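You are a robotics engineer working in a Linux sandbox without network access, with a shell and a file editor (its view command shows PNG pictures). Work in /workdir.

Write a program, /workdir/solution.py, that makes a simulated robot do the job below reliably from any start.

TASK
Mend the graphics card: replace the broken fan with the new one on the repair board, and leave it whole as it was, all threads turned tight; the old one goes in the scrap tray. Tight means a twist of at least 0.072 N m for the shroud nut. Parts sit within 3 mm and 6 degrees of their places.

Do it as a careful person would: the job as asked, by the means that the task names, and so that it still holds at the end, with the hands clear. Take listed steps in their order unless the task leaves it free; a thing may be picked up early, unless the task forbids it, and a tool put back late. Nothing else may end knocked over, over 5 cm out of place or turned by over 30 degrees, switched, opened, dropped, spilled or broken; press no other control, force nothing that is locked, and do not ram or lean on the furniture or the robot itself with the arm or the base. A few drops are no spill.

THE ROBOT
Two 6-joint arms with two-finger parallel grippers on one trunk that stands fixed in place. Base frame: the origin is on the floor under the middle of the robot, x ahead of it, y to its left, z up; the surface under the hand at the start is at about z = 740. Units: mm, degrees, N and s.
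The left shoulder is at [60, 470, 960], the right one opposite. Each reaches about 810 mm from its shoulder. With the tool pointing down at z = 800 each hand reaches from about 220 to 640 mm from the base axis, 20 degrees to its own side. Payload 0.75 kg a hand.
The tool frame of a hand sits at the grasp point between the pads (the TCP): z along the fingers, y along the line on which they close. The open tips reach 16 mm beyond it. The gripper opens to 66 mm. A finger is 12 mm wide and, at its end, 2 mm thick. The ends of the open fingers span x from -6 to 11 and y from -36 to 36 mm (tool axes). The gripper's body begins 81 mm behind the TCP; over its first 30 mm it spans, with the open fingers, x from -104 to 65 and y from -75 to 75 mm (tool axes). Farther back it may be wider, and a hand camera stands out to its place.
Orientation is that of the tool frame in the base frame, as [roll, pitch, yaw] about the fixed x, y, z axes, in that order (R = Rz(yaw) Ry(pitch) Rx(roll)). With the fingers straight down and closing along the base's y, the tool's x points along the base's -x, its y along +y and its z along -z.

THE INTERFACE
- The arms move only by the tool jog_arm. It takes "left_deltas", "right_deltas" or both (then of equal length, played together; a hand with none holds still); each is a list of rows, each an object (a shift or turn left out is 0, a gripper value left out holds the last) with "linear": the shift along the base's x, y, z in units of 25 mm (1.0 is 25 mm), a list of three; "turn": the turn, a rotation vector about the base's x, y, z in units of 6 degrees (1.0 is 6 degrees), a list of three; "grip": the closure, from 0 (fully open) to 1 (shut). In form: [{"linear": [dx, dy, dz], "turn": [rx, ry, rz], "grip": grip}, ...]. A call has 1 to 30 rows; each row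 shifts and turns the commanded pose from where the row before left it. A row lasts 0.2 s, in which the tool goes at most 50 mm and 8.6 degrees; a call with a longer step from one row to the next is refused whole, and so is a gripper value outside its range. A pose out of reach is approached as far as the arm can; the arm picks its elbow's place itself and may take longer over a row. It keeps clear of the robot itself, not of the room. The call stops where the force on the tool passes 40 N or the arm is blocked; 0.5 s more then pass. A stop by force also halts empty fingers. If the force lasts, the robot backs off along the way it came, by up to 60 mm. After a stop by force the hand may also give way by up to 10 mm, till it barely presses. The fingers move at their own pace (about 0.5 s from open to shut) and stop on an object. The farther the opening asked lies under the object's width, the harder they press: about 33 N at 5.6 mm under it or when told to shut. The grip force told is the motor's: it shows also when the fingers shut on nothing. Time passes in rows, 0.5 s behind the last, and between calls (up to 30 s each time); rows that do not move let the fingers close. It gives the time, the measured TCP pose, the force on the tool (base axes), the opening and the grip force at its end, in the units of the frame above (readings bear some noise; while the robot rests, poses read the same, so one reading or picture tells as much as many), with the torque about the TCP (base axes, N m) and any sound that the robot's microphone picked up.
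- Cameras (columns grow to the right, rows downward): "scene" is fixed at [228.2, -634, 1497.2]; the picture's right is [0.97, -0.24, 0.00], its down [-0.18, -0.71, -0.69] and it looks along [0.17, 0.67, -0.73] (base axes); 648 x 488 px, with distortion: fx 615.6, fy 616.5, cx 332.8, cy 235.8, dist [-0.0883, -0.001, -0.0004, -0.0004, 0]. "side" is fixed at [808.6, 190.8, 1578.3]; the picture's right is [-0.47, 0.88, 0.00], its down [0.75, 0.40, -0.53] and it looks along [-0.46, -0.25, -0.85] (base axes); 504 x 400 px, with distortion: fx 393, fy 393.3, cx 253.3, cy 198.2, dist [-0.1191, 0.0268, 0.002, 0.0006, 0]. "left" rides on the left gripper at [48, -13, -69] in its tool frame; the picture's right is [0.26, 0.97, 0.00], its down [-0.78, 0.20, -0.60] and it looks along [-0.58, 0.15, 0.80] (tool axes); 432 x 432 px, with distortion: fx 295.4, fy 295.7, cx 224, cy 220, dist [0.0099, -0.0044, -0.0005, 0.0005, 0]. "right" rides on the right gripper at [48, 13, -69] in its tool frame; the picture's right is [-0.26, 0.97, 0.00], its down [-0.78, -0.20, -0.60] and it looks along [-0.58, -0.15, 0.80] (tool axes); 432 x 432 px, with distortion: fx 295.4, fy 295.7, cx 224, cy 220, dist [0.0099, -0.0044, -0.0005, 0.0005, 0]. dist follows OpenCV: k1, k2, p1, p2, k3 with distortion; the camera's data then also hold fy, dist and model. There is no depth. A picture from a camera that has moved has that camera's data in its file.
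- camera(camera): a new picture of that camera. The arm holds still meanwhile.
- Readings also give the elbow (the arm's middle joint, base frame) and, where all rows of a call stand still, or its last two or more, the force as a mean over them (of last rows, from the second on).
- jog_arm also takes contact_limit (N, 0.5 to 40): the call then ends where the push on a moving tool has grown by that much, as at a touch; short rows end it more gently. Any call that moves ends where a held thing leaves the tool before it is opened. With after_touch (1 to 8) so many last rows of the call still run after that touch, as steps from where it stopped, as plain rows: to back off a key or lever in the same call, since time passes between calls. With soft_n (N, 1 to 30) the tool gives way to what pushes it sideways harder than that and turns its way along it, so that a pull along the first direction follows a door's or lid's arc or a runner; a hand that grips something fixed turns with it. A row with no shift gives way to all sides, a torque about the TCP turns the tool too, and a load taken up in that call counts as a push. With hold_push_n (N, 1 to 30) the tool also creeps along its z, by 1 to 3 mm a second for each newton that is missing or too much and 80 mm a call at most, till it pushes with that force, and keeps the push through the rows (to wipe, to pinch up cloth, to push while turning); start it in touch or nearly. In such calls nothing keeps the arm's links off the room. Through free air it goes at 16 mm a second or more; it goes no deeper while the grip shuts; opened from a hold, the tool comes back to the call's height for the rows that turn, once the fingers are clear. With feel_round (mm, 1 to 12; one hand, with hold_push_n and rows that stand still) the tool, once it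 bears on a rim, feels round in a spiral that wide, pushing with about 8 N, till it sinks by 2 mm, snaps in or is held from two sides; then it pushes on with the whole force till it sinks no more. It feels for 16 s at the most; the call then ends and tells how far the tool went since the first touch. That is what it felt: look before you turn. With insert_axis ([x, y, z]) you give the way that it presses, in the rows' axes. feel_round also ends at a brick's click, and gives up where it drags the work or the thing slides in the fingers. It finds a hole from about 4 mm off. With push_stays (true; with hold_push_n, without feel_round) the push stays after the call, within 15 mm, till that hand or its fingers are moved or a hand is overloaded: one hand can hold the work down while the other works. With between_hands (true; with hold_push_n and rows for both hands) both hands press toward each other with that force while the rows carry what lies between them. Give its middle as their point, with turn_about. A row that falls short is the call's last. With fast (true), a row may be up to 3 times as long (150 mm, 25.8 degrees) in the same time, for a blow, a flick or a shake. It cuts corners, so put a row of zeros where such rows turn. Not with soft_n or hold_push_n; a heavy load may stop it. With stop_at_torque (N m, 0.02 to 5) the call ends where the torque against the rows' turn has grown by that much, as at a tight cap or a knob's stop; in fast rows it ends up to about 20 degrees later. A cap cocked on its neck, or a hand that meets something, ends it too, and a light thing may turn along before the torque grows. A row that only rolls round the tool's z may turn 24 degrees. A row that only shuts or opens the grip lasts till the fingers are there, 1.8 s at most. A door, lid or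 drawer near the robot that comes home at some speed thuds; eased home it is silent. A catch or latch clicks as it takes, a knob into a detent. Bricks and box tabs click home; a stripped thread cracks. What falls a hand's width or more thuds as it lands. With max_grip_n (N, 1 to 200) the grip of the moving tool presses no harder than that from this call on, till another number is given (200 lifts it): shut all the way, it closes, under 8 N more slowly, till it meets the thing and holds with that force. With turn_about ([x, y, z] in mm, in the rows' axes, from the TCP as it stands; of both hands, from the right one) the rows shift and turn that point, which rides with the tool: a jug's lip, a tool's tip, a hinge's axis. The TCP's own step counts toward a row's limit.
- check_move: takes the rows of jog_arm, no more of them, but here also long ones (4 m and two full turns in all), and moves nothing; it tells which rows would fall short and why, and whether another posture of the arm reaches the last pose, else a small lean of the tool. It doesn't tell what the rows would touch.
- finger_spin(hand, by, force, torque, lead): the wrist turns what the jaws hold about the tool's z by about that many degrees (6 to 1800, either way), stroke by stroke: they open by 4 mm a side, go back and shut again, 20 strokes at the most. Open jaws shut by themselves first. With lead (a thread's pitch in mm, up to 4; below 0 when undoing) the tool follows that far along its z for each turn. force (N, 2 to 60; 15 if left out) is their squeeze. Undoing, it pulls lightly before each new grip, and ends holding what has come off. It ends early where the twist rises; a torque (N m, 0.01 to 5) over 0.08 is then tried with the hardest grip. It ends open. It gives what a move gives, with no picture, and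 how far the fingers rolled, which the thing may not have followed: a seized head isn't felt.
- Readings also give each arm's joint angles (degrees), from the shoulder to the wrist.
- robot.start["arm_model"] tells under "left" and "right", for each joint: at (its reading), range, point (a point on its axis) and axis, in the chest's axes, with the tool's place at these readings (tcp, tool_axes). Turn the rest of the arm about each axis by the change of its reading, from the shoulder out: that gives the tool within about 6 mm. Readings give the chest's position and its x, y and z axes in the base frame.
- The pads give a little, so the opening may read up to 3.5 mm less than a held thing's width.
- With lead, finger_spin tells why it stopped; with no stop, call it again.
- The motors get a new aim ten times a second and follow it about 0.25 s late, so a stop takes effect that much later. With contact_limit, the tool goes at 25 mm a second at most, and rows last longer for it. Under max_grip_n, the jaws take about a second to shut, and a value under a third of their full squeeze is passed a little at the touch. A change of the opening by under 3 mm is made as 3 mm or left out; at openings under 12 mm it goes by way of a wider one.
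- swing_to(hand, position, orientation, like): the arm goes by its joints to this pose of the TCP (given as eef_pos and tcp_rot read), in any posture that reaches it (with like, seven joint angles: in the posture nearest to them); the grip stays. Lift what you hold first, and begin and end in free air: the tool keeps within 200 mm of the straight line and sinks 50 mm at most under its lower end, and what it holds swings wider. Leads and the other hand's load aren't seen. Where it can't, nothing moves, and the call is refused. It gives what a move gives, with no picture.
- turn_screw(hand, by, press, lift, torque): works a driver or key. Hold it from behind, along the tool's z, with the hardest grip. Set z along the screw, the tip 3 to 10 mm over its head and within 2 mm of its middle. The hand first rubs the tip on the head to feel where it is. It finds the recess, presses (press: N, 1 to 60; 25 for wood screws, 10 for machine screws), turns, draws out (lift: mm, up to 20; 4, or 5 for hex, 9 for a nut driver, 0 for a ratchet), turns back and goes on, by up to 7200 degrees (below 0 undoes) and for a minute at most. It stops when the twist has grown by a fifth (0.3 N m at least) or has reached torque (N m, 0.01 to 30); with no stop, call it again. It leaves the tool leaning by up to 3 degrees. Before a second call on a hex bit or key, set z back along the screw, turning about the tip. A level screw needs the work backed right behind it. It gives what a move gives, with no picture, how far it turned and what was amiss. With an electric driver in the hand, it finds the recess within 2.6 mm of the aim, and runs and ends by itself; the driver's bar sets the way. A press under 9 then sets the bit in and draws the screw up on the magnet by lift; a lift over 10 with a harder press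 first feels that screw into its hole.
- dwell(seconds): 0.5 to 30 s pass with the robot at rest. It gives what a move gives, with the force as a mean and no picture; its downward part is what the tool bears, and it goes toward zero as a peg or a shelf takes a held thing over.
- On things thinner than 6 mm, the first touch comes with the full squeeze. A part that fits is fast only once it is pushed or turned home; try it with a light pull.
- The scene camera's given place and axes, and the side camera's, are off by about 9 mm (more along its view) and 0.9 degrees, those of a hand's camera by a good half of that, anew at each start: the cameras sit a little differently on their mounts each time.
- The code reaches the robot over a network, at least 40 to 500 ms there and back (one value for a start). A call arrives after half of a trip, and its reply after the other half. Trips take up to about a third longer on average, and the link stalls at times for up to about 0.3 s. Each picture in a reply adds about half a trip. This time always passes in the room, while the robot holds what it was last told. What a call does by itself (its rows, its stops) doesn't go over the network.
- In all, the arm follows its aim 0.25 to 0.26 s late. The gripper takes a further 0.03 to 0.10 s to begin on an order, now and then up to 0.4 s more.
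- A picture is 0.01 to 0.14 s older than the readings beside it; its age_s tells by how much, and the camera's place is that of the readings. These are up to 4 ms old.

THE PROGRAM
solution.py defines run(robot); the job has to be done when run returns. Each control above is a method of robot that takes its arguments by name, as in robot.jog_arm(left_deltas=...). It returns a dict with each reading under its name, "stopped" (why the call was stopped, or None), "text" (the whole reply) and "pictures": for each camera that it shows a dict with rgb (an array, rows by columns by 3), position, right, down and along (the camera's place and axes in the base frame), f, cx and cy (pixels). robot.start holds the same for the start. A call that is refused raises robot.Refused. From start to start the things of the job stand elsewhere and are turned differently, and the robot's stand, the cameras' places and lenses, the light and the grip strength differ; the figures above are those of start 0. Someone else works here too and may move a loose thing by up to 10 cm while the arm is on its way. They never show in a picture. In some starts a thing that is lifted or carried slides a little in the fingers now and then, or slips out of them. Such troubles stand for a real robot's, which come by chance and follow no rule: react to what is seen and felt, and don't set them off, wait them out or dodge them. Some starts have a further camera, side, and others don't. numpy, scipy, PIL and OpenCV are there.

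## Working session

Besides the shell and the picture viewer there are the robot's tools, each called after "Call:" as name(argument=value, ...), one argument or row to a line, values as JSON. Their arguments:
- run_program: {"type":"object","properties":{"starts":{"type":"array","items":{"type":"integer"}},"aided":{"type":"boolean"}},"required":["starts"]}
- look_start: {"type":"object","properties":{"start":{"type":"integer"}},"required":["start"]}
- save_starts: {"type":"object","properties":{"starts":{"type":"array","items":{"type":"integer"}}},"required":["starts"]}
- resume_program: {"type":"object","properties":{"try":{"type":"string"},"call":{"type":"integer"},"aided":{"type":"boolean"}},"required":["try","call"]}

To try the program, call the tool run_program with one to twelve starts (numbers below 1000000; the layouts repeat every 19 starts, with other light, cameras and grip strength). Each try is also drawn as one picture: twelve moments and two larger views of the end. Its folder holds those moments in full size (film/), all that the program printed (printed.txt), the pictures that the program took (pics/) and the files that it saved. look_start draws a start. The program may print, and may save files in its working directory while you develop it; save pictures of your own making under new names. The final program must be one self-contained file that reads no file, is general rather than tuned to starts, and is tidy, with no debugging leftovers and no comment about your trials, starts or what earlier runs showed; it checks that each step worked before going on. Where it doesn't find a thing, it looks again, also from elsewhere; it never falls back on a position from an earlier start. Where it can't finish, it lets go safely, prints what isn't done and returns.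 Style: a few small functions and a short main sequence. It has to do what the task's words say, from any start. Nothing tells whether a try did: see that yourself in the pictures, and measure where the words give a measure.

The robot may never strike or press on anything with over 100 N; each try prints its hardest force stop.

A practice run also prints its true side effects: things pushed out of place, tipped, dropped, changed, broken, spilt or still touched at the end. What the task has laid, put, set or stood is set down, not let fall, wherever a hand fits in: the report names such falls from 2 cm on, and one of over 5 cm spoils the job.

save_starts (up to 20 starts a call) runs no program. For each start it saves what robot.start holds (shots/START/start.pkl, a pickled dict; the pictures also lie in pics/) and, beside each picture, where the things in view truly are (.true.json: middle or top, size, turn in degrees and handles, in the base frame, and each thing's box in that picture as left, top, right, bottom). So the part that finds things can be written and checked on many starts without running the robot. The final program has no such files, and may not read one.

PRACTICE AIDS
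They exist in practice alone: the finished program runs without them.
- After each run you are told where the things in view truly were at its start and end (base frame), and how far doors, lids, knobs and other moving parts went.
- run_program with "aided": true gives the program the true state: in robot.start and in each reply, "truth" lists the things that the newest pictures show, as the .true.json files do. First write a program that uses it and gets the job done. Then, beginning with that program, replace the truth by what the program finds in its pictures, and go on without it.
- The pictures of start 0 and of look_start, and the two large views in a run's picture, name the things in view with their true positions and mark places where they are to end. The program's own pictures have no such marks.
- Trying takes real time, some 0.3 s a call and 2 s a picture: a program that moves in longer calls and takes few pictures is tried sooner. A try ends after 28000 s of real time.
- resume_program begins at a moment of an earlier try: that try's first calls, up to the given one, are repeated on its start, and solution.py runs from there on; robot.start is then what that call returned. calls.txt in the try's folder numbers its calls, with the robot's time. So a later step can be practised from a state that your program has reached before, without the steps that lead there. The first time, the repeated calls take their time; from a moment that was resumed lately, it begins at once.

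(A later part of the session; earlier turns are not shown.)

```bash
cd /workdir; grep -v -E "^(left_|right_|chest|time|left joints|right joints)" runs/005*/printed.txt | cut -c1-330
```

```text
  go left [-30. 250. 200.] calls 1 miss [-0.3 -0.8 -2.7  0.2  0.3  0.4] # 1
  go right [ -30. -250.  200.] calls 1 miss [ 1.4 -0.4 -3.3 -0.1  0.1  0.2] # 2
  go left [-30. 150. 150.] calls 3 miss [-0.5  0.1  2.9 -0.2 -0.3  0. ] # 5
calib 0.9581589958158996 [ 3.66  2.84 -2.49 -0.11  0.41  0.26]
  go left [  0.  40. 150.] calls 1 miss [ 2.8  1.1  3.6 -0.3 -0.1  0. ] # 10
  locate left # 11 (103, 0.944954128440367) jump [ 2.49  3.88  2.42 -0.32  2.67  1.26] err [  -0.63   -0.1    -0.03    2.48    1.39   -0.12 -335.49  -20.43 -746.84    0.05]
  go left [  0.  69. 110.] calls 3 miss [-0.64 -0.15 -0.43  0.11 -0.02  0.21] # 14
  locate left # 15 (168, 0.9655172413793104) jump [-0.73  1.16 -0.64 -0.02 -0.01 -0.08] err [  -0.68   -0.07    0.2     2.48    1.1    -0.47 -335.96  -21.17 -746.11    0.28]
  go left [ 0. 69. 85.] calls 1 miss [ 0.22 -0.29 -0.35 -0.23 -0.16  0.07] # 17
  locate left # 18 (131, 0.9424460431654677) jump [-0.33 -0.19 -0.14  0.05 -0.07 -0.  ] err [  -0.63   -0.04    0.17    2.38    1.11   -0.33 -336.37  -20.93 -746.22    0.23]
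  go left [ 0. 69. 85.] calls 6 miss [-0.7  -0.55 -2.05  0.33  0.42  0.05] # 24
  go left [ 0. 69. 62.] calls 6 miss [-0.76  0.6  -0.71 -0.11  0.17  0.16] # 30
  locate left # 31 (123, 0.9318181818181818) jump [-0.02  0.34  0.33  0.08 -0.    0.  ] err [  -0.64   -0.07    0.29    2.33    1.09   -0.24 -336.33  -20.85 -745.62    0.17]
  # 32 finger_spin {'hand': 'left', 'by': -900, 'lead': -1.0} ['fingers rolled: -254.0', 'strokes: 6']
fingers rolled: -254.0
strokes: 6
[-6.63 66.94 58.49] 121.42839604050994 [-0.04  0.02 -1.  ] 65.7
  # 34 finger_spin STOPPED the grip shut on nothing
  # 34 finger_spin {'hand': 'left', 'by': -900, 'lead': -1.0} ['fingers rolled: -341.0', 'strokes: 4', 'stopped: the grip shut on nothing']
fingers rolled: -341.0
strokes: 4
stopped: the grip shut on nothing
[11.18 70.21 57.01] 76.97825365285193 [-0.04  0.01 -1.  ] 36.5
  # 36 finger_spin STOPPED the jaws are shut, and hold nothing
  # 36 finger_spin {'hand': 'left', 'by': -900, 'lead': -1.0} ['fingers rolled: 0.0', 'strokes: 0', 'stopped: the jaws are shut, and hold nothing']
fingers rolled: 0.0
strokes: 0
stopped: the jaws are shut, and hold nothing
[11.49 70.32 56.9 ] 77.78046775735733 [-0.04  0.01 -1.  ] 36.1
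  # 38 finger_spin STOPPED the jaws are shut, and hold nothing
  # 38 finger_spin {'hand': 'left', 'by': -900, 'lead': -1.0} ['fingers rolled: 0.0', 'strokes: 0', 'stopped: the jaws are shut, and hold nothing']
fingers rolled: 0.0
strokes: 0
stopped: the jaws are shut, and hold nothing
[11.49 70.42 56.8 ] 77.88138748098619 [-0.04  0.01 -1.  ] 36.1
  go left [11.49 70.42 76.8 ] calls 4 miss [ 1.62  0.57 -0.2   0.09 -0.26  0.09] # 43
  # 48 jog_arm STOPPED stopped in row 1 (left hand): the arm was blocked (hand on something outside); the commanded pose is now the measured one
  # 48 jog_arm {} ['stops so far: 1', 'stopped in row 1 (left hand): the arm was blocked (hand on something outside); the commanded pose is now the measured one']
  # 49 jog_arm {} ['stops so far: 1']
  # 50 jog_arm {} ['stops so far: 1']
  # 51 jog_arm {} ['stops so far: 1']
  go left [-80. 130.  90.] calls 6 miss [-14.92 -12.17  -1.68  -0.59   0.71  -2.57] # 51
  # 53 jog_arm STOPPED stopped in row 10 (left hand): the force on the tool passed its limit at 41 N (the readings are from after the stop); the commanded pose is now the measured one
  # 53 jog_arm {} ['stops so far: 2, the hardest at 41 N', 'stopped in row 10 (left hand): the force on the tool passed its limit at 41 N (the readings are from after the stop); the commanded pose is now the measured one']
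  # 54 jog_arm STOPPED stopped in row 4 (left hand): the arm was blocked; the commanded pose is now the measured one
  # 54 jog_arm {} ["left hand out of reach, approached as far as the arm can: row 3 (row 3: the arm would meet the robot's body; short by 17.0 mm and 2.0 degrees)", 'stops so far: 3, the hardest at 41 N', 'stopped in row 4 (left hand): the arm was blocked; the commanded pose is now the measured one']
  # 55 jog_arm STOPPED stopped in row 4 (left hand): the arm was blocked (hand on something outside); the commanded pose is now the measured one
  # 55 jog_arm {} ["left hand out of reach, approached as far as the arm can: row 3 (row 3: the arm would meet the robot's body; short by 17.0 mm and 2.0 degrees)", 'stops so far: 4, the hardest at 41 N', 'stopped in row 4 (left hand): the arm was blocked (hand on something outside); the commanded pose is now the measured one']
  # 56 jog_arm STOPPED stopped in row 4 (left hand): the arm was blocked (hand on something outside); the commanded pose is now the measured one
  # 56 jog_arm {} ["left hand out of reach, approached as far as the arm can: row 3 (row 3: the arm would meet the robot's body; short by 19.0 mm and 2.0 degrees)", 'stops so far: 5, the hardest at 41 N', 'stopped in row 4 (left hand): the arm was blocked (hand on something outside); the commanded pose is now the measured one']
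  # 57 jog_arm STOPPED stopped in row 4 (left hand): the arm was blocked (hand on something outside); the commanded pose is now the measured one
  # 57 jog_arm {} ["left hand out of reach, approached as far as the arm can: row 3 (row 3: the arm would meet the robot's body; short by 18.0 mm and 2.0 degrees)", 'stops so far: 6, the hardest at 41 N', 'stopped in row 4 (left hand): the arm was blocked (hand on something outside); the commanded pose is now the measured one']
  # 58 jog_arm STOPPED stopped in row 4 (left hand): the arm was blocked (hand on something outside); the commanded pose is now the measured one
  # 58 jog_arm {} ["left hand out of reach, approached as far as the arm can: row 3 (row 3: the arm would meet the robot's body; short by 21.0 mm and 2.0 degrees)", 'stops so far: 7, the hardest at 41 N', 'stopped in row 4 (left hand): the arm was blocked (hand on something outside); the commanded pose is now the measured one']
  go left [-80. 130.  20.] calls 6 miss [-17.18 -11.85 -39.11   1.85   1.3   -2.55] # 58
  # 60 jog_arm {} ['stops so far: 7, the hardest at 41 N']
  # 62 jog_arm STOPPED stopped in row 3 (left hand): the arm was blocked (hand on something outside); the commanded pose is now the measured one
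  # 62 jog_arm {} ["left hand out of reach, approached as far as the arm can: row 2 (row 2: the arm would meet the robot's body; short by 6.0 mm and 1.0 degrees)", 'stops so far: 8, the hardest at 41 N', 'stopped in row 3 (left hand): the arm was blocked (hand on something outside); the commanded pose is now the measured one']
  # 63 jog_arm STOPPED stopped in row 3 (left hand): the arm was blocked (hand on something outside); the commanded pose is now the measured one
  # 63 jog_arm {} ["left hand out of reach, approached as far as the arm can: row 2 (row 2: the arm would meet the robot's body; short by 14.0 mm and 2.0 degrees)", 'stops so far: 9, the hardest at 41 N', 'stopped in row 3 (left hand): the arm was blocked (hand on something outside); the commanded pose is now the measured one']
  # 64 jog_arm STOPPED stopped in row 3 (left hand): the arm was blocked (hand on something outside); the commanded pose is now the measured one
  # 64 jog_arm {} ["left hand out of reach, approached as far as the arm can: row 2 (row 2: the arm would meet the robot's body; short by 14.0 mm and 2.0 degrees)", 'stops so far: 10, the hardest at 41 N', 'stopped in row 3 (left hand): the arm was blocked (hand on something outside); the commanded pose is now the measured one']
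  # 65 jog_arm STOPPED stopped in row 3 (left hand): the arm was blocked (hand on something outside); the commanded pose is now the measured one
  # 65 jog_arm {} ["left hand out of reach, approached as far as the arm can: row 2 (row 2: the arm would meet the robot's body; short by 14.0 mm and 2.0 degrees)", 'stops so far: 11, the hardest at 41 N', 'stopped in row 3 (left hand): the arm was blocked (hand on something outside); the commanded pose is now the measured one']
  # 66 jog_arm {} ["left hand out of reach, approached as far as the arm can: row 2 (row 2: the arm would meet the robot's body; short by 19.0 mm and 2.0 degrees)", 'stops so far: 11, the hardest at 41 N']
  # 67 jog_arm STOPPED stopped in row 5 (left hand): the arm was blocked (hand on something outside); the commanded pose is now the measured one
  # 67 jog_arm {} ['stops so far: 12, the hardest at 41 N', 'stopped in row 5 (left hand): the arm was blocked (hand on something outside); the commanded pose is now the measured one']
  go left [-80. 130.  80.] calls 6 miss [  0.92 -11.51  13.91  -0.15  -0.98  -2.81] # 67
  # 69 jog_arm {} ["left hand out of reach, approached as far as the arm can: row 2 (row 2: the arm would meet the robot's body; short by 22.0 mm and 3.0 degrees)", 'stops so far: 12, the hardest at 41 N']
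  # 70 jog_arm {} ["left hand out of reach, approached as far as the arm can: row 1 (row 1: the arm would meet the robot's body; short by 19.0 mm and 8.0 degrees)", 'stops so far: 12, the hardest at 41 N']
  # 71 jog_arm {} ["left hand out of reach, approached as far as the arm can: row 1 (row 1: the arm would meet the robot's body; short by 14.0 mm and 7.0 degrees)", 'stops so far: 12, the hardest at 41 N']
  # 72 jog_arm STOPPED stopped in row 4 (left hand): the force on the tool passed its limit at 48 N (the readings are from after the stop); the commanded pose is now the measured one
  # 72 jog_arm {} ['stops so far: 13, the hardest at 48 N', 'stopped in row 4 (left hand): the force on the tool passed its limit at 48 N (the readings are from after the stop); the commanded pose is now the measured one']
  # 73 jog_arm {} ['left hand out of reach, approached as far as the arm can: row 19 (row 19: joint 6 at its end (1 is at the shoulder); short by 5.0 mm and 2.0 degrees)', 'stops so far: 13, the hardest at 48 N']
  # 74 jog_arm {} ['stops so far: 13, the hardest at 48 N']
  go left [-30. 250. 200.] calls 6 miss [-43.62 -36.29 -60.58  -4.63   7.29   4.88] # 74
  # 75 jog_arm {} ['stops so far: 13, the hardest at 48 N']
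  # 76 jog_arm {} ['stops so far: 13, the hardest at 48 N']
  go right [ -30. -150.  150.] calls 2 miss [-2.9 -1.1 -2.8 -0.1  0.   0.1] # 76
  # 77 jog_arm {} ['stops so far: 13, the hardest at 48 N']
  # 79 jog_arm {} ['stops so far: 13, the hardest at 48 N']
calib 1.0 [-0.58 -3.56 -4.2  -0.6   0.21  0.04]
  # 81 jog_arm {} ['stops so far: 13, the hardest at 48 N']
  # 82 jog_arm {} ['stops so far: 13, the hardest at 48 N']
  # 83 jog_arm {} ['stops so far: 13, the hardest at 48 N']
  go right [  0. -40. 150.] calls 3 miss [-1.  -1.4 -0.9 -0.2  0.3  0.2] # 83
  locate right # 84 (31, 0.2540983606557377) jump [  6.44  12.25 -11.78  -0.39  -0.6   -0.65] err [  -0.08    0.77    0.3    -0.74   -1.03    1.98 -340.35  -16.85 -751.07    1.26]
  # 85 jog_arm {} ['stops so far: 13, the hardest at 48 N']
  # 86 jog_arm {} ['stops so far: 13, the hardest at 48 N']
  go right [  0. -69. 110.] calls 2 miss [ 0.88 -0.85  0.12 -0.07 -0.25  0.03] # 86
  locate right # 87 (13, 0.07514450867052024) jump [ 1.37  0.73  0.34 -0.31  0.53 -0.19] err [  -0.15    0.76    0.28   -0.43   -0.47    2.59 -338.17  -18.29 -750.92    1.86]
  # 88 jog_arm {} ['stops so far: 13, the hardest at 48 N']
  # 89 jog_arm {} ['stops so far: 13, the hardest at 48 N']
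  # 90 jog_arm {} ['stops so far: 13, the hardest at 48 N']
  # 91 jog_arm {} ['stops so far: 13, the hardest at 48 N']
  # 92 jog_arm {} ['stops so far: 13, the hardest at 48 N']
  # 93 jog_arm {} ['stops so far: 13, the hardest at 48 N']
  # 94 jog_arm {} ['stops so far: 13, the hardest at 48 N']
  go right [  0. -69.  85.] calls 6 miss [ 1.02  1.12  1.58  0.6  -0.18  0.09] # 94
  locate right # 95 (12, 0.0851063829787234) jump [-1.95  0.84 -0.23 -0.45 -0.77  0.11] err [   0.19    0.8     0.34   -1.42   -0.57    3.71 -340.69  -20.   -750.6     2.31]
  # 96 jog_arm {} ['stops so far: 13, the hardest at 48 N']
  # 97 jog_arm {} ['stops so far: 13, the hardest at 48 N']
  # 98 jog_arm {} ['stops so far: 13, the hardest at 48 N']
  # 99 jog_arm {} ['stops so far: 13, the hardest at 48 N']
  # 100 jog_arm {} ['stops so far: 13, the hardest at 48 N']
  # 101 jog_arm {} ['stops so far: 13, the hardest at 48 N']
  go right [  0. -69.  85.] calls 6 miss [-0.85 -0.05  0.5  -0.11  0.22  0.09] # 101
  # 102 jog_arm {} ['stops so far: 13, the hardest at 48 N']
  # 103 jog_arm {} ['stops so far: 13, the hardest at 48 N']
  # 104 jog_arm {} ['stops so far: 13, the hardest at 48 N']
  # 105 jog_arm {} ['stops so far: 13, the hardest at 48 N']
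  # 106 jog_arm {} ['stops so far: 13, the hardest at 48 N']
  # 107 jog_arm {} ['stops so far: 13, the hardest at 48 N']
  go right [  0. -69.  62.] calls 6 miss [-0.57 -0.4  -2.52  0.18  0.01  0.14] # 107
  locate right # 108 (22, 0.16296296296296298) jump [-2.27  1.24 -0.4  -0.55 -0.37  0.15] err [   0.5     0.84    0.39   -2.11   -0.38    4.59 -342.24  -20.51 -750.46    2.7 ]
  # 109 finger_spin STOPPED the jaws are shut, and hold nothing
  # 109 finger_spin {'hand': 'right', 'by': -900, 'lead': -1.0} ['stops so far: 13, the hardest at 48 N', 'fingers rolled: 0.0', 'strokes: 0', 'stopped: the jaws are shut, and hold nothing']
stops so far: 13, the hardest at 48 N
fingers rolled: 0.0
strokes: 0
stopped: the jaws are shut, and hold nothing
[ -0.93 -66.17  66.81] 90.00212565698338 [ 0.01 -0.01 -1.  ] 0.0
  # 111 jog_arm {} ['stops so far: 13, the hardest at 48 N']
  # 112 jog_arm {} ['stops so far: 13, the hardest at 48 N']
  go right [ -0.93 -66.17  86.81] calls 2 miss [ 1.58 -0.43  0.16 -0.06 -0.17 -0.01] # 112
  # 115 jog_arm {} ['stops so far: 13, the hardest at 48 N']
  # 116 jog_arm {} ['stops so far: 13, the hardest at 48 N']
  # 117 jog_arm {} ['stops so far: 13, the hardest at 48 N']
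  go right [ -80. -130.   90.] calls 3 miss [-1.33  0.29  0.21  0.28  0.15 -0.06] # 117
  # 119 jog_arm {} ['stops so far: 13, the hardest at 48 N']
  # 120 jog_arm {} ['stops so far: 13, the hardest at 48 N']
  # 121 jog_arm {} ['stops so far: 13, the hardest at 48 N']
  # 122 jog_arm {} ['stops so far: 13, the hardest at 48 N']
  # 123 jog_arm {} ['stops so far: 13, the hardest at 48 N']
  # 124 jog_arm {} ['stops so far: 13, the hardest at 48 N']
  go right [ -80. -130.   20.] calls 6 miss [ 1.9   3.12  2.5   0.69 -0.45 -0.06] # 124
  # 126 jog_arm {} ['stops so far: 13, the hardest at 48 N']
  # 128 jog_arm {} ['stops so far: 13, the hardest at 48 N']
  # 129 jog_arm {} ['stops so far: 13, the hardest at 48 N']
  go right [ -80. -130.   80.] calls 2 miss [ 0.55 -0.39 -0.09 -0.22 -0.11  0.19] # 129
  # 131 jog_arm {} ['stops so far: 13, the hardest at 48 N']
  # 132 jog_arm {} ['stops so far: 13, the hardest at 48 N']
  # 133 jog_arm {} ['stops so far: 13, the hardest at 48 N']
  go right [ -30. -250.  200.] calls 3 miss [ 0.23 -0.6  -0.27 -0.25 -0.15 -0.04] # 133
  # 134 jog_arm {} ['stops so far: 13, the hardest at 48 N']
  # 135 jog_arm {} ['stops so far: 13, the hardest at 48 N']
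  # 136 jog_arm {} ['stops so far: 13, the hardest at 48 N']
  # 137 jog_arm {} ['stops so far: 13, the hardest at 48 N']
  # 138 jog_arm {} ['stops so far: 13, the hardest at 48 N']
  go left [ 0.  0. 90.] calls 4 miss [-0.33  1.14 -0.5   0.24 -0.23 -0.19] # 138
  locate left # 139 (16, 0.10810810810810811) jump [-0.86  2.68 -6.64  0.73  0.44  0.1 ] err [  -0.71    0.56    0.54    2.31    1.05   -0.25 -336.37  -21.01 -745.18    0.21]
  # 140 jog_arm {} ['stops so far: 13, the hardest at 48 N']
  # 141 jog_arm {} ['stops so far: 13, the hardest at 48 N']
  # 142 jog_arm {} ['stops so far: 13, the hardest at 48 N']
  # 143 jog_arm {} ['stops so far: 13, the hardest at 48 N']
  # 144 jog_arm {} ['stops so far: 13, the hardest at 48 N']
  # 145 jog_arm {} ['stops so far: 13, the hardest at 48 N']
  go left [ 0.  0. 65.] calls 6 miss [-1.4  -0.24 -0.18  0.11 -0.04  0.08] # 145
  locate left # 146 (10, 0.07092198581560284) jump [ 0.79 -0.02  0.68 -0.09 -0.02  0.07] err [  -0.8     0.48    0.5     2.35    1.09   -0.33 -336.3   -21.43 -745.4     0.26]
  # 147 jog_arm {} ['stops so far: 13, the hardest at 48 N']
  # 148 jog_arm {} ['stops so far: 13, the hardest at 48 N']
  # 149 jog_arm {} ['stops so far: 13, the hardest at 48 N']
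  # 150 jog_arm {} ['stops so far: 13, the hardest at 48 N']
  # 151 jog_arm {} ['stops so far: 13, the hardest at 48 N']
  # 152 jog_arm {} ['stops so far: 13, the hardest at 48 N']
  go left [ 0.  0. 65.] calls 6 miss [ 1.12 -0.67  1.69 -0.33 -0.12  0.02] # 152
  # 153 jog_arm {} ['stops so far: 13, the hardest at 48 N']
  # 154 jog_arm {} ['stops so far: 13, the hardest at 48 N']
  # 155 jog_arm {} ['stops so far: 13, the hardest at 48 N']
  # 156 jog_arm {} ['stops so far: 13, the hardest at 48 N']
  # 157 jog_arm {} ['stops so far: 13, the hardest at 48 N']
  # 158 jog_arm {} ['stops so far: 13, the hardest at 48 N']
  go left [ 0.  0. 45.] calls 6 miss [-0.23  0.49  0.51  0.27  0.22  0.3 ] # 158
  locate left # 159 (1, 0.007692307692307693) jump [ 0.48  0.25 -0.18  0.01  0.01  0.02] err [  -0.86    0.5     0.47    2.35    1.11   -0.42 -336.29  -21.73 -745.52    0.31]
  # 160 jog_arm {} ['stops so far: 13, the hardest at 48 N']
0.0
  # 162 jog_arm {} ['stops so far: 13, the hardest at 48 N']
  # 163 jog_arm {} ['stops so far: 13, the hardest at 48 N']
  # 164 jog_arm {} ['stops so far: 13, the hardest at 48 N']
  # 165 jog_arm {} ['stops so far: 13, the hardest at 48 N']
  # 166 jog_arm {} ['stops so far: 13, the hardest at 48 N']
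  # 167 jog_arm {} ['stops so far: 13, the hardest at 48 N']
  go left [ 0.  0. 65.] calls 6 miss [ 2.38  3.48 -1.43  0.47  0.27  0.37] # 167
  # 169 jog_arm {} ['stops so far: 13, the hardest at 48 N']
  # 170 jog_arm {} ['stops so far: 13, the hardest at 48 N']
  # 171 jog_arm {} ['stops so far: 13, the hardest at 48 N']
  go left [ 0.  0. 85.] calls 3 miss [ 1.69 -0.26 -0.98 -0.12 -0.06 -0.01] # 171
  # 173 jog_arm {} ['stops so far: 13, the hardest at 48 N']
  # 174 jog_arm {} ['stops so far: 13, the hardest at 48 N']
  # 175 jog_arm {} ['stops so far: 13, the hardest at 48 N']
  go left [-90.   0.  85.] calls 3 miss [ 0.88  1.07  1.2  -0.09 -0.33  0.34] # 175
  # 177 jog_arm {} ['stops so far: 13, the hardest at 48 N']
  # 178 jog_arm {} ['stops so far: 13, the hardest at 48 N']
  # 179 jog_arm {} ['stops so far: 13, the hardest at 48 N']
  # 180 jog_arm {} ['stops so far: 13, the hardest at 48 N']
  # 181 jog_arm {} ['stops so far: 13, the hardest at 48 N']
  go left [-90.   0.  17.] calls 5 miss [-0.23  0.08  0.75 -0.09  0.16 -0.28] # 181
  # 183 jog_arm {} ['stops so far: 13, the hardest at 48 N']
  # 184 jog_arm {} ['stops so far: 13, the hardest at 48 N']
  # 185 jog_arm {} ['stops so far: 13, the hardest at 48 N']
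  # 186 jog_arm {} ['stops so far: 13, the hardest at 48 N']
  # 187 jog_arm {} ['stops so far: 13, the hardest at 48 N']
  go left [-90.   0.  70.] calls 4 miss [ 0.99  1.19 -0.49  0.09  0.01  0.35] # 187
  # 189 jog_arm {} ['stops so far: 13, the hardest at 48 N']
  # 190 jog_arm {} ['stops so far: 13, the hardest at 48 N']
  # 191 jog_arm {} ['stops so far: 13, the hardest at 48 N']
  # 192 jog_arm {} ['stops so far: 13, the hardest at 48 N']
  # 193 jog_arm {} ['stops so far: 13, the hardest at 48 N']
  # 194 jog_arm {} ['stops so far: 13, the hardest at 48 N']
  go left [  0.  31. 110.] calls 6 miss [-1.33  0.24 -2.71 -0.21 -0.18 -0.01] # 194
  # 196 jog_arm {} ['stops so far: 13, the hardest at 48 N']
  # 197 jog_arm {} ['stops so far: 13, the hardest at 48 N']
  # 198 jog_arm {} ['stops so far: 13, the hardest at 48 N']
  # 199 jog_arm {} ['stops so far: 13, the hardest at 48 N']
  # 200 jog_arm {} ['stops so far: 13, the hardest at 48 N']
  # 201 jog_arm {} ['stops so far: 13, the hardest at 48 N']
  go left [ 0. 31. 70.] calls 6 miss [ 0.38 -0.51  0.78  0.    0.02 -0.53] # 201
  # 203 jog_arm {} ['stops so far: 13, the hardest at 48 N']
  # 204 jog_arm {} ['stops so far: 13, the hardest at 48 N']
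  # 205 jog_arm {} ['stops so far: 13, the hardest at 48 N']
  # 206 jog_arm {} ['stops so far: 13, the hardest at 48 N']
  # 207 jog_arm {} ['stops so far: 13, the hardest at 48 N']
  # 208 jog_arm {} ['stops so far: 13, the hardest at 48 N']
  go left [  0.   0. 110.] calls 6 miss [-1.03  2.45 -4.11  0.32  0.39  0.19] # 208
  # 210 jog_arm {} ['stops so far: 13, the hardest at 48 N']
  # 211 jog_arm {} ['stops so far: 13, the hardest at 48 N']
  # 212 jog_arm {} ['stops so far: 13, the hardest at 48 N']
  # 213 jog_arm {} ['stops so far: 13, the hardest at 48 N']
  # 214 jog_arm {} ['stops so far: 13, the hardest at 48 N']
  # 215 jog_arm {} ['stops so far: 13, the hardest at 48 N']
  go left [ 0. 69. 80.] calls 6 miss [ 1.17  0.55 -2.17  0.23 -0.07  0.07] # 215
  # 217 jog_arm {} ['stops so far: 13, the hardest at 48 N']
  # 218 jog_arm {} ['stops so far: 13, the hardest at 48 N']
  # 219 jog_arm {} ['stops so far: 13, the hardest at 48 N']
  # 220 jog_arm {} ['stops so far: 13, the hardest at 48 N']
  # 221 jog_arm {} ['stops so far: 13, the hardest at 48 N']
  # 222 jog_arm {} ['stops so far: 13, the hardest at 48 N']
  go left [ 0. 31. 70.] calls 6 miss [-0.75  0.53  2.13  0.04  0.26  7.85] # 222
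  # 224 jog_arm {} ['stops so far: 13, the hardest at 48 N']
  # 225 jog_arm {} ['stops so far: 13, the hardest at 48 N']
  # 226 jog_arm {} ['stops so far: 13, the hardest at 48 N']
  # 227 jog_arm {} ['stops so far: 13, the hardest at 48 N']
  # 228 jog_arm {} ['stops so far: 13, the hardest at 48 N']
  # 229 jog_arm {} ['stops so far: 13, the hardest at 48 N']
  go left [ 0. 31. 62.] calls 6 miss [-1.6   0.64  2.17 -0.38 -0.08 -0.17] # 229
  # 231 jog_arm {} ['stops so far: 13, the hardest at 48 N']
  # 232 jog_arm {} ['stops so far: 13, the hardest at 48 N']
  # 233 jog_arm {} ['stops so far: 13, the hardest at 48 N']
  # 234 jog_arm {} ['stops so far: 13, the hardest at 48 N']
  # 235 jog_arm {} ['stops so far: 13, the hardest at 48 N']
  # 236 jog_arm {} ['stops so far: 13, the hardest at 48 N']
  go left [ 0. 31. 62.] calls 6 miss [ 0.17  0.35  0.37 -0.07  0.02  0.31] # 236
  # 238 jog_arm {} ['stops so far: 13, the hardest at 48 N']
  # 239 jog_arm {} ['stops so far: 13, the hardest at 48 N']
  # 240 jog_arm {} ['stops so far: 13, the hardest at 48 N']
  # 241 jog_arm {} ['stops so far: 13, the hardest at 48 N']
  # 242 jog_arm {} ['stops so far: 13, the hardest at 48 N']
  # 243 jog_arm {} ['stops so far: 13, the hardest at 48 N']
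  go left [ 0. 31. 42.] calls 6 miss [-0.83 -0.5  -0.25 -0.    0.27  0.11] # 243
  # 245 jog_arm {} ['stops so far: 13, the hardest at 48 N']
0.0
  # 247 jog_arm {} ['stops so far: 13, the hardest at 48 N']
  # 248 jog_arm {} ['stops so far: 13, the hardest at 48 N']
  # 249 jog_arm {} ['stops so far: 13, the hardest at 48 N']
  # 250 jog_arm {} ['stops so far: 13, the hardest at 48 N']
  # 251 jog_arm {} ['stops so far: 13, the hardest at 48 N']
  # 252 jog_arm {} ['stops so far: 13, the hardest at 48 N']
  go left [ 0. 31. 55.] calls 6 miss [ 0.29 -0.87  0.54 -0.02  0.05 -0.53] # 252
  # 254 jog_arm {} ['stops so far: 13, the hardest at 48 N']
  # 255 jog_arm {} ['stops so far: 13, the hardest at 48 N']
  # 256 jog_arm {} ['stops so far: 13, the hardest at 48 N']
  # 257 jog_arm {} ['stops so far: 13, the hardest at 48 N']
  go left [ 0. 31. 75.] calls 4 miss [ 0.27 -0.45 -1.05 -0.06  0.3   0.17] # 257
  # 259 jog_arm {} ['stops so far: 13, the hardest at 48 N']
  # 260 jog_arm {} ['stops so far: 13, the hardest at 48 N']
  # 261 jog_arm {} ['stops so far: 13, the hardest at 48 N']
  go left [ 80. 100.  75.] calls 3 miss [ 0.11 -0.25  0.37  0.08 -0.05  0.47] # 261
  # 262 jog_arm {} ['stops so far: 13, the hardest at 48 N']
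  # 263 jog_arm {} ['stops so far: 13, the hardest at 48 N']
  # 264 jog_arm {} ['stops so far: 13, the hardest at 48 N']
  # 265 jog_arm {} ['stops so far: 13, the hardest at 48 N']
  # 266 jog_arm {} ['stops so far: 13, the hardest at 48 N']
  # 267 jog_arm {} ['stops so far: 13, the hardest at 48 N']
  go left [ 80. 100.  16.] calls 6 miss [ 0.07  0.05 -0.53  0.14 -0.25 -0.38] # 267
  # 268 jog_arm {} ['stops so far: 13, the hardest at 48 N']
  # 269 jog_arm {} ['stops so far: 13, the hardest at 48 N']
  # 270 jog_arm {} ['stops so far: 13, the hardest at 48 N']
  # 271 jog_arm {} ['stops so far: 13, the hardest at 48 N']
  # 272 jog_arm {} ['stops so far: 13, the hardest at 48 N']
  go left [ 80. 100.  80.] calls 4 miss [ 0.6  -0.02  1.6  -0.24  0.04  0.2 ] # 272
  # 273 jog_arm {} ['stops so far: 13, the hardest at 48 N']
  # 274 jog_arm {} ['stops so far: 13, the hardest at 48 N']
  # 275 jog_arm {} ['stops so far: 13, the hardest at 48 N']
  go left [  0.  31. 110.] calls 3 miss [-0.05  0.03 -0.25 -0.12  0.33  0.25] # 275
  # 277 jog_arm {} ['stops so far: 13, the hardest at 48 N']
  # 278 jog_arm {} ['stops so far: 13, the hardest at 48 N']
  # 279 jog_arm {} ['stops so far: 13, the hardest at 48 N']
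  # 280 jog_arm {} ['stops so far: 13, the hardest at 48 N']
  # 281 jog_arm {} ['stops so far: 13, the hardest at 48 N']
  # 282 jog_arm {} ['stops so far: 13, the hardest at 48 N']
  go left [ 0. 31. 70.] calls 6 miss [ 0.77  0.66 -0.26  0.22 -0.29 -0.42] # 282
  # 284 jog_arm {} ['stops so far: 13, the hardest at 48 N']
  # 285 jog_arm {} ['stops so far: 13, the hardest at 48 N']
  # 286 jog_arm {} ['stops so far: 13, the hardest at 48 N']
  go left [  0.   0. 110.] calls 3 miss [-0.03 -1.12  1.11 -0.19  0.2   0.04] # 286
  # 288 jog_arm {} ['stops so far: 13, the hardest at 48 N']
  # 289 jog_arm {} ['stops so far: 13, the hardest at 48 N']
  # 290 jog_arm {} ['stops so far: 13, the hardest at 48 N']
  # 291 jog_arm {} ['stops so far: 13, the hardest at 48 N']
  # 292 jog_arm {} ['stops so far: 13, the hardest at 48 N']
  # 293 jog_arm {} ['stops so far: 13, the hardest at 48 N']
  go left [ 0. 69. 80.] calls 6 miss [ 0.13 -0.41  0.42 -0.37 -0.06  0.06] # 293
  # 295 jog_arm {} ['stops so far: 13, the hardest at 48 N']
  # 296 jog_arm {} ['stops so far: 13, the hardest at 48 N']
  # 297 jog_arm {} ['stops so far: 13, the hardest at 48 N']
  # 298 jog_arm {} ['stops so far: 13, the hardest at 48 N']
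  # 299 jog_arm {} ['stops so far: 13, the hardest at 48 N']
  # 300 jog_arm {} ['stops so far: 13, the hardest at 48 N']
  go left [ 0. 31. 70.] calls 6 miss [ 1.22  1.15 -0.56  0.05  0.36  8.05] # 300
  # 302 jog_arm {} ['stops so far: 13, the hardest at 48 N']
  # 303 jog_arm {} ['stops so far: 13, the hardest at 48 N']
  # 304 jog_arm {} ['stops so far: 13, the hardest at 48 N']
  # 305 jog_arm {} ['stops so far: 13, the hardest at 48 N']
  # 306 jog_arm {} ['stops so far: 13, the hardest at 48 N']
  # 307 jog_arm {} ['stops so far: 13, the hardest at 48 N']
  go left [ 0. 31. 62.] calls 6 miss [ 0.47 -4.2   4.7  -0.28 -0.06  0.08] # 307
  # 309 jog_arm {} ['stops so far: 13, the hardest at 48 N']
  # 310 jog_arm {} ['stops so far: 13, the hardest at 48 N']
  # 311 jog_arm {} ['stops so far: 13, the hardest at 48 N']
  # 312 jog_arm {} ['stops so far: 13, the hardest at 48 N']
  # 313 jog_arm {} ['stops so far: 13, the hardest at 48 N']
  # 314 jog_arm {} ['stops so far: 13, the hardest at 48 N']
  go left [  0. -10.  70.] calls 6 miss [-1.29 -0.36  1.06  0.16  0.25  0.05] # 314
real 1054.3950583934784 cpu 5.655450049
```

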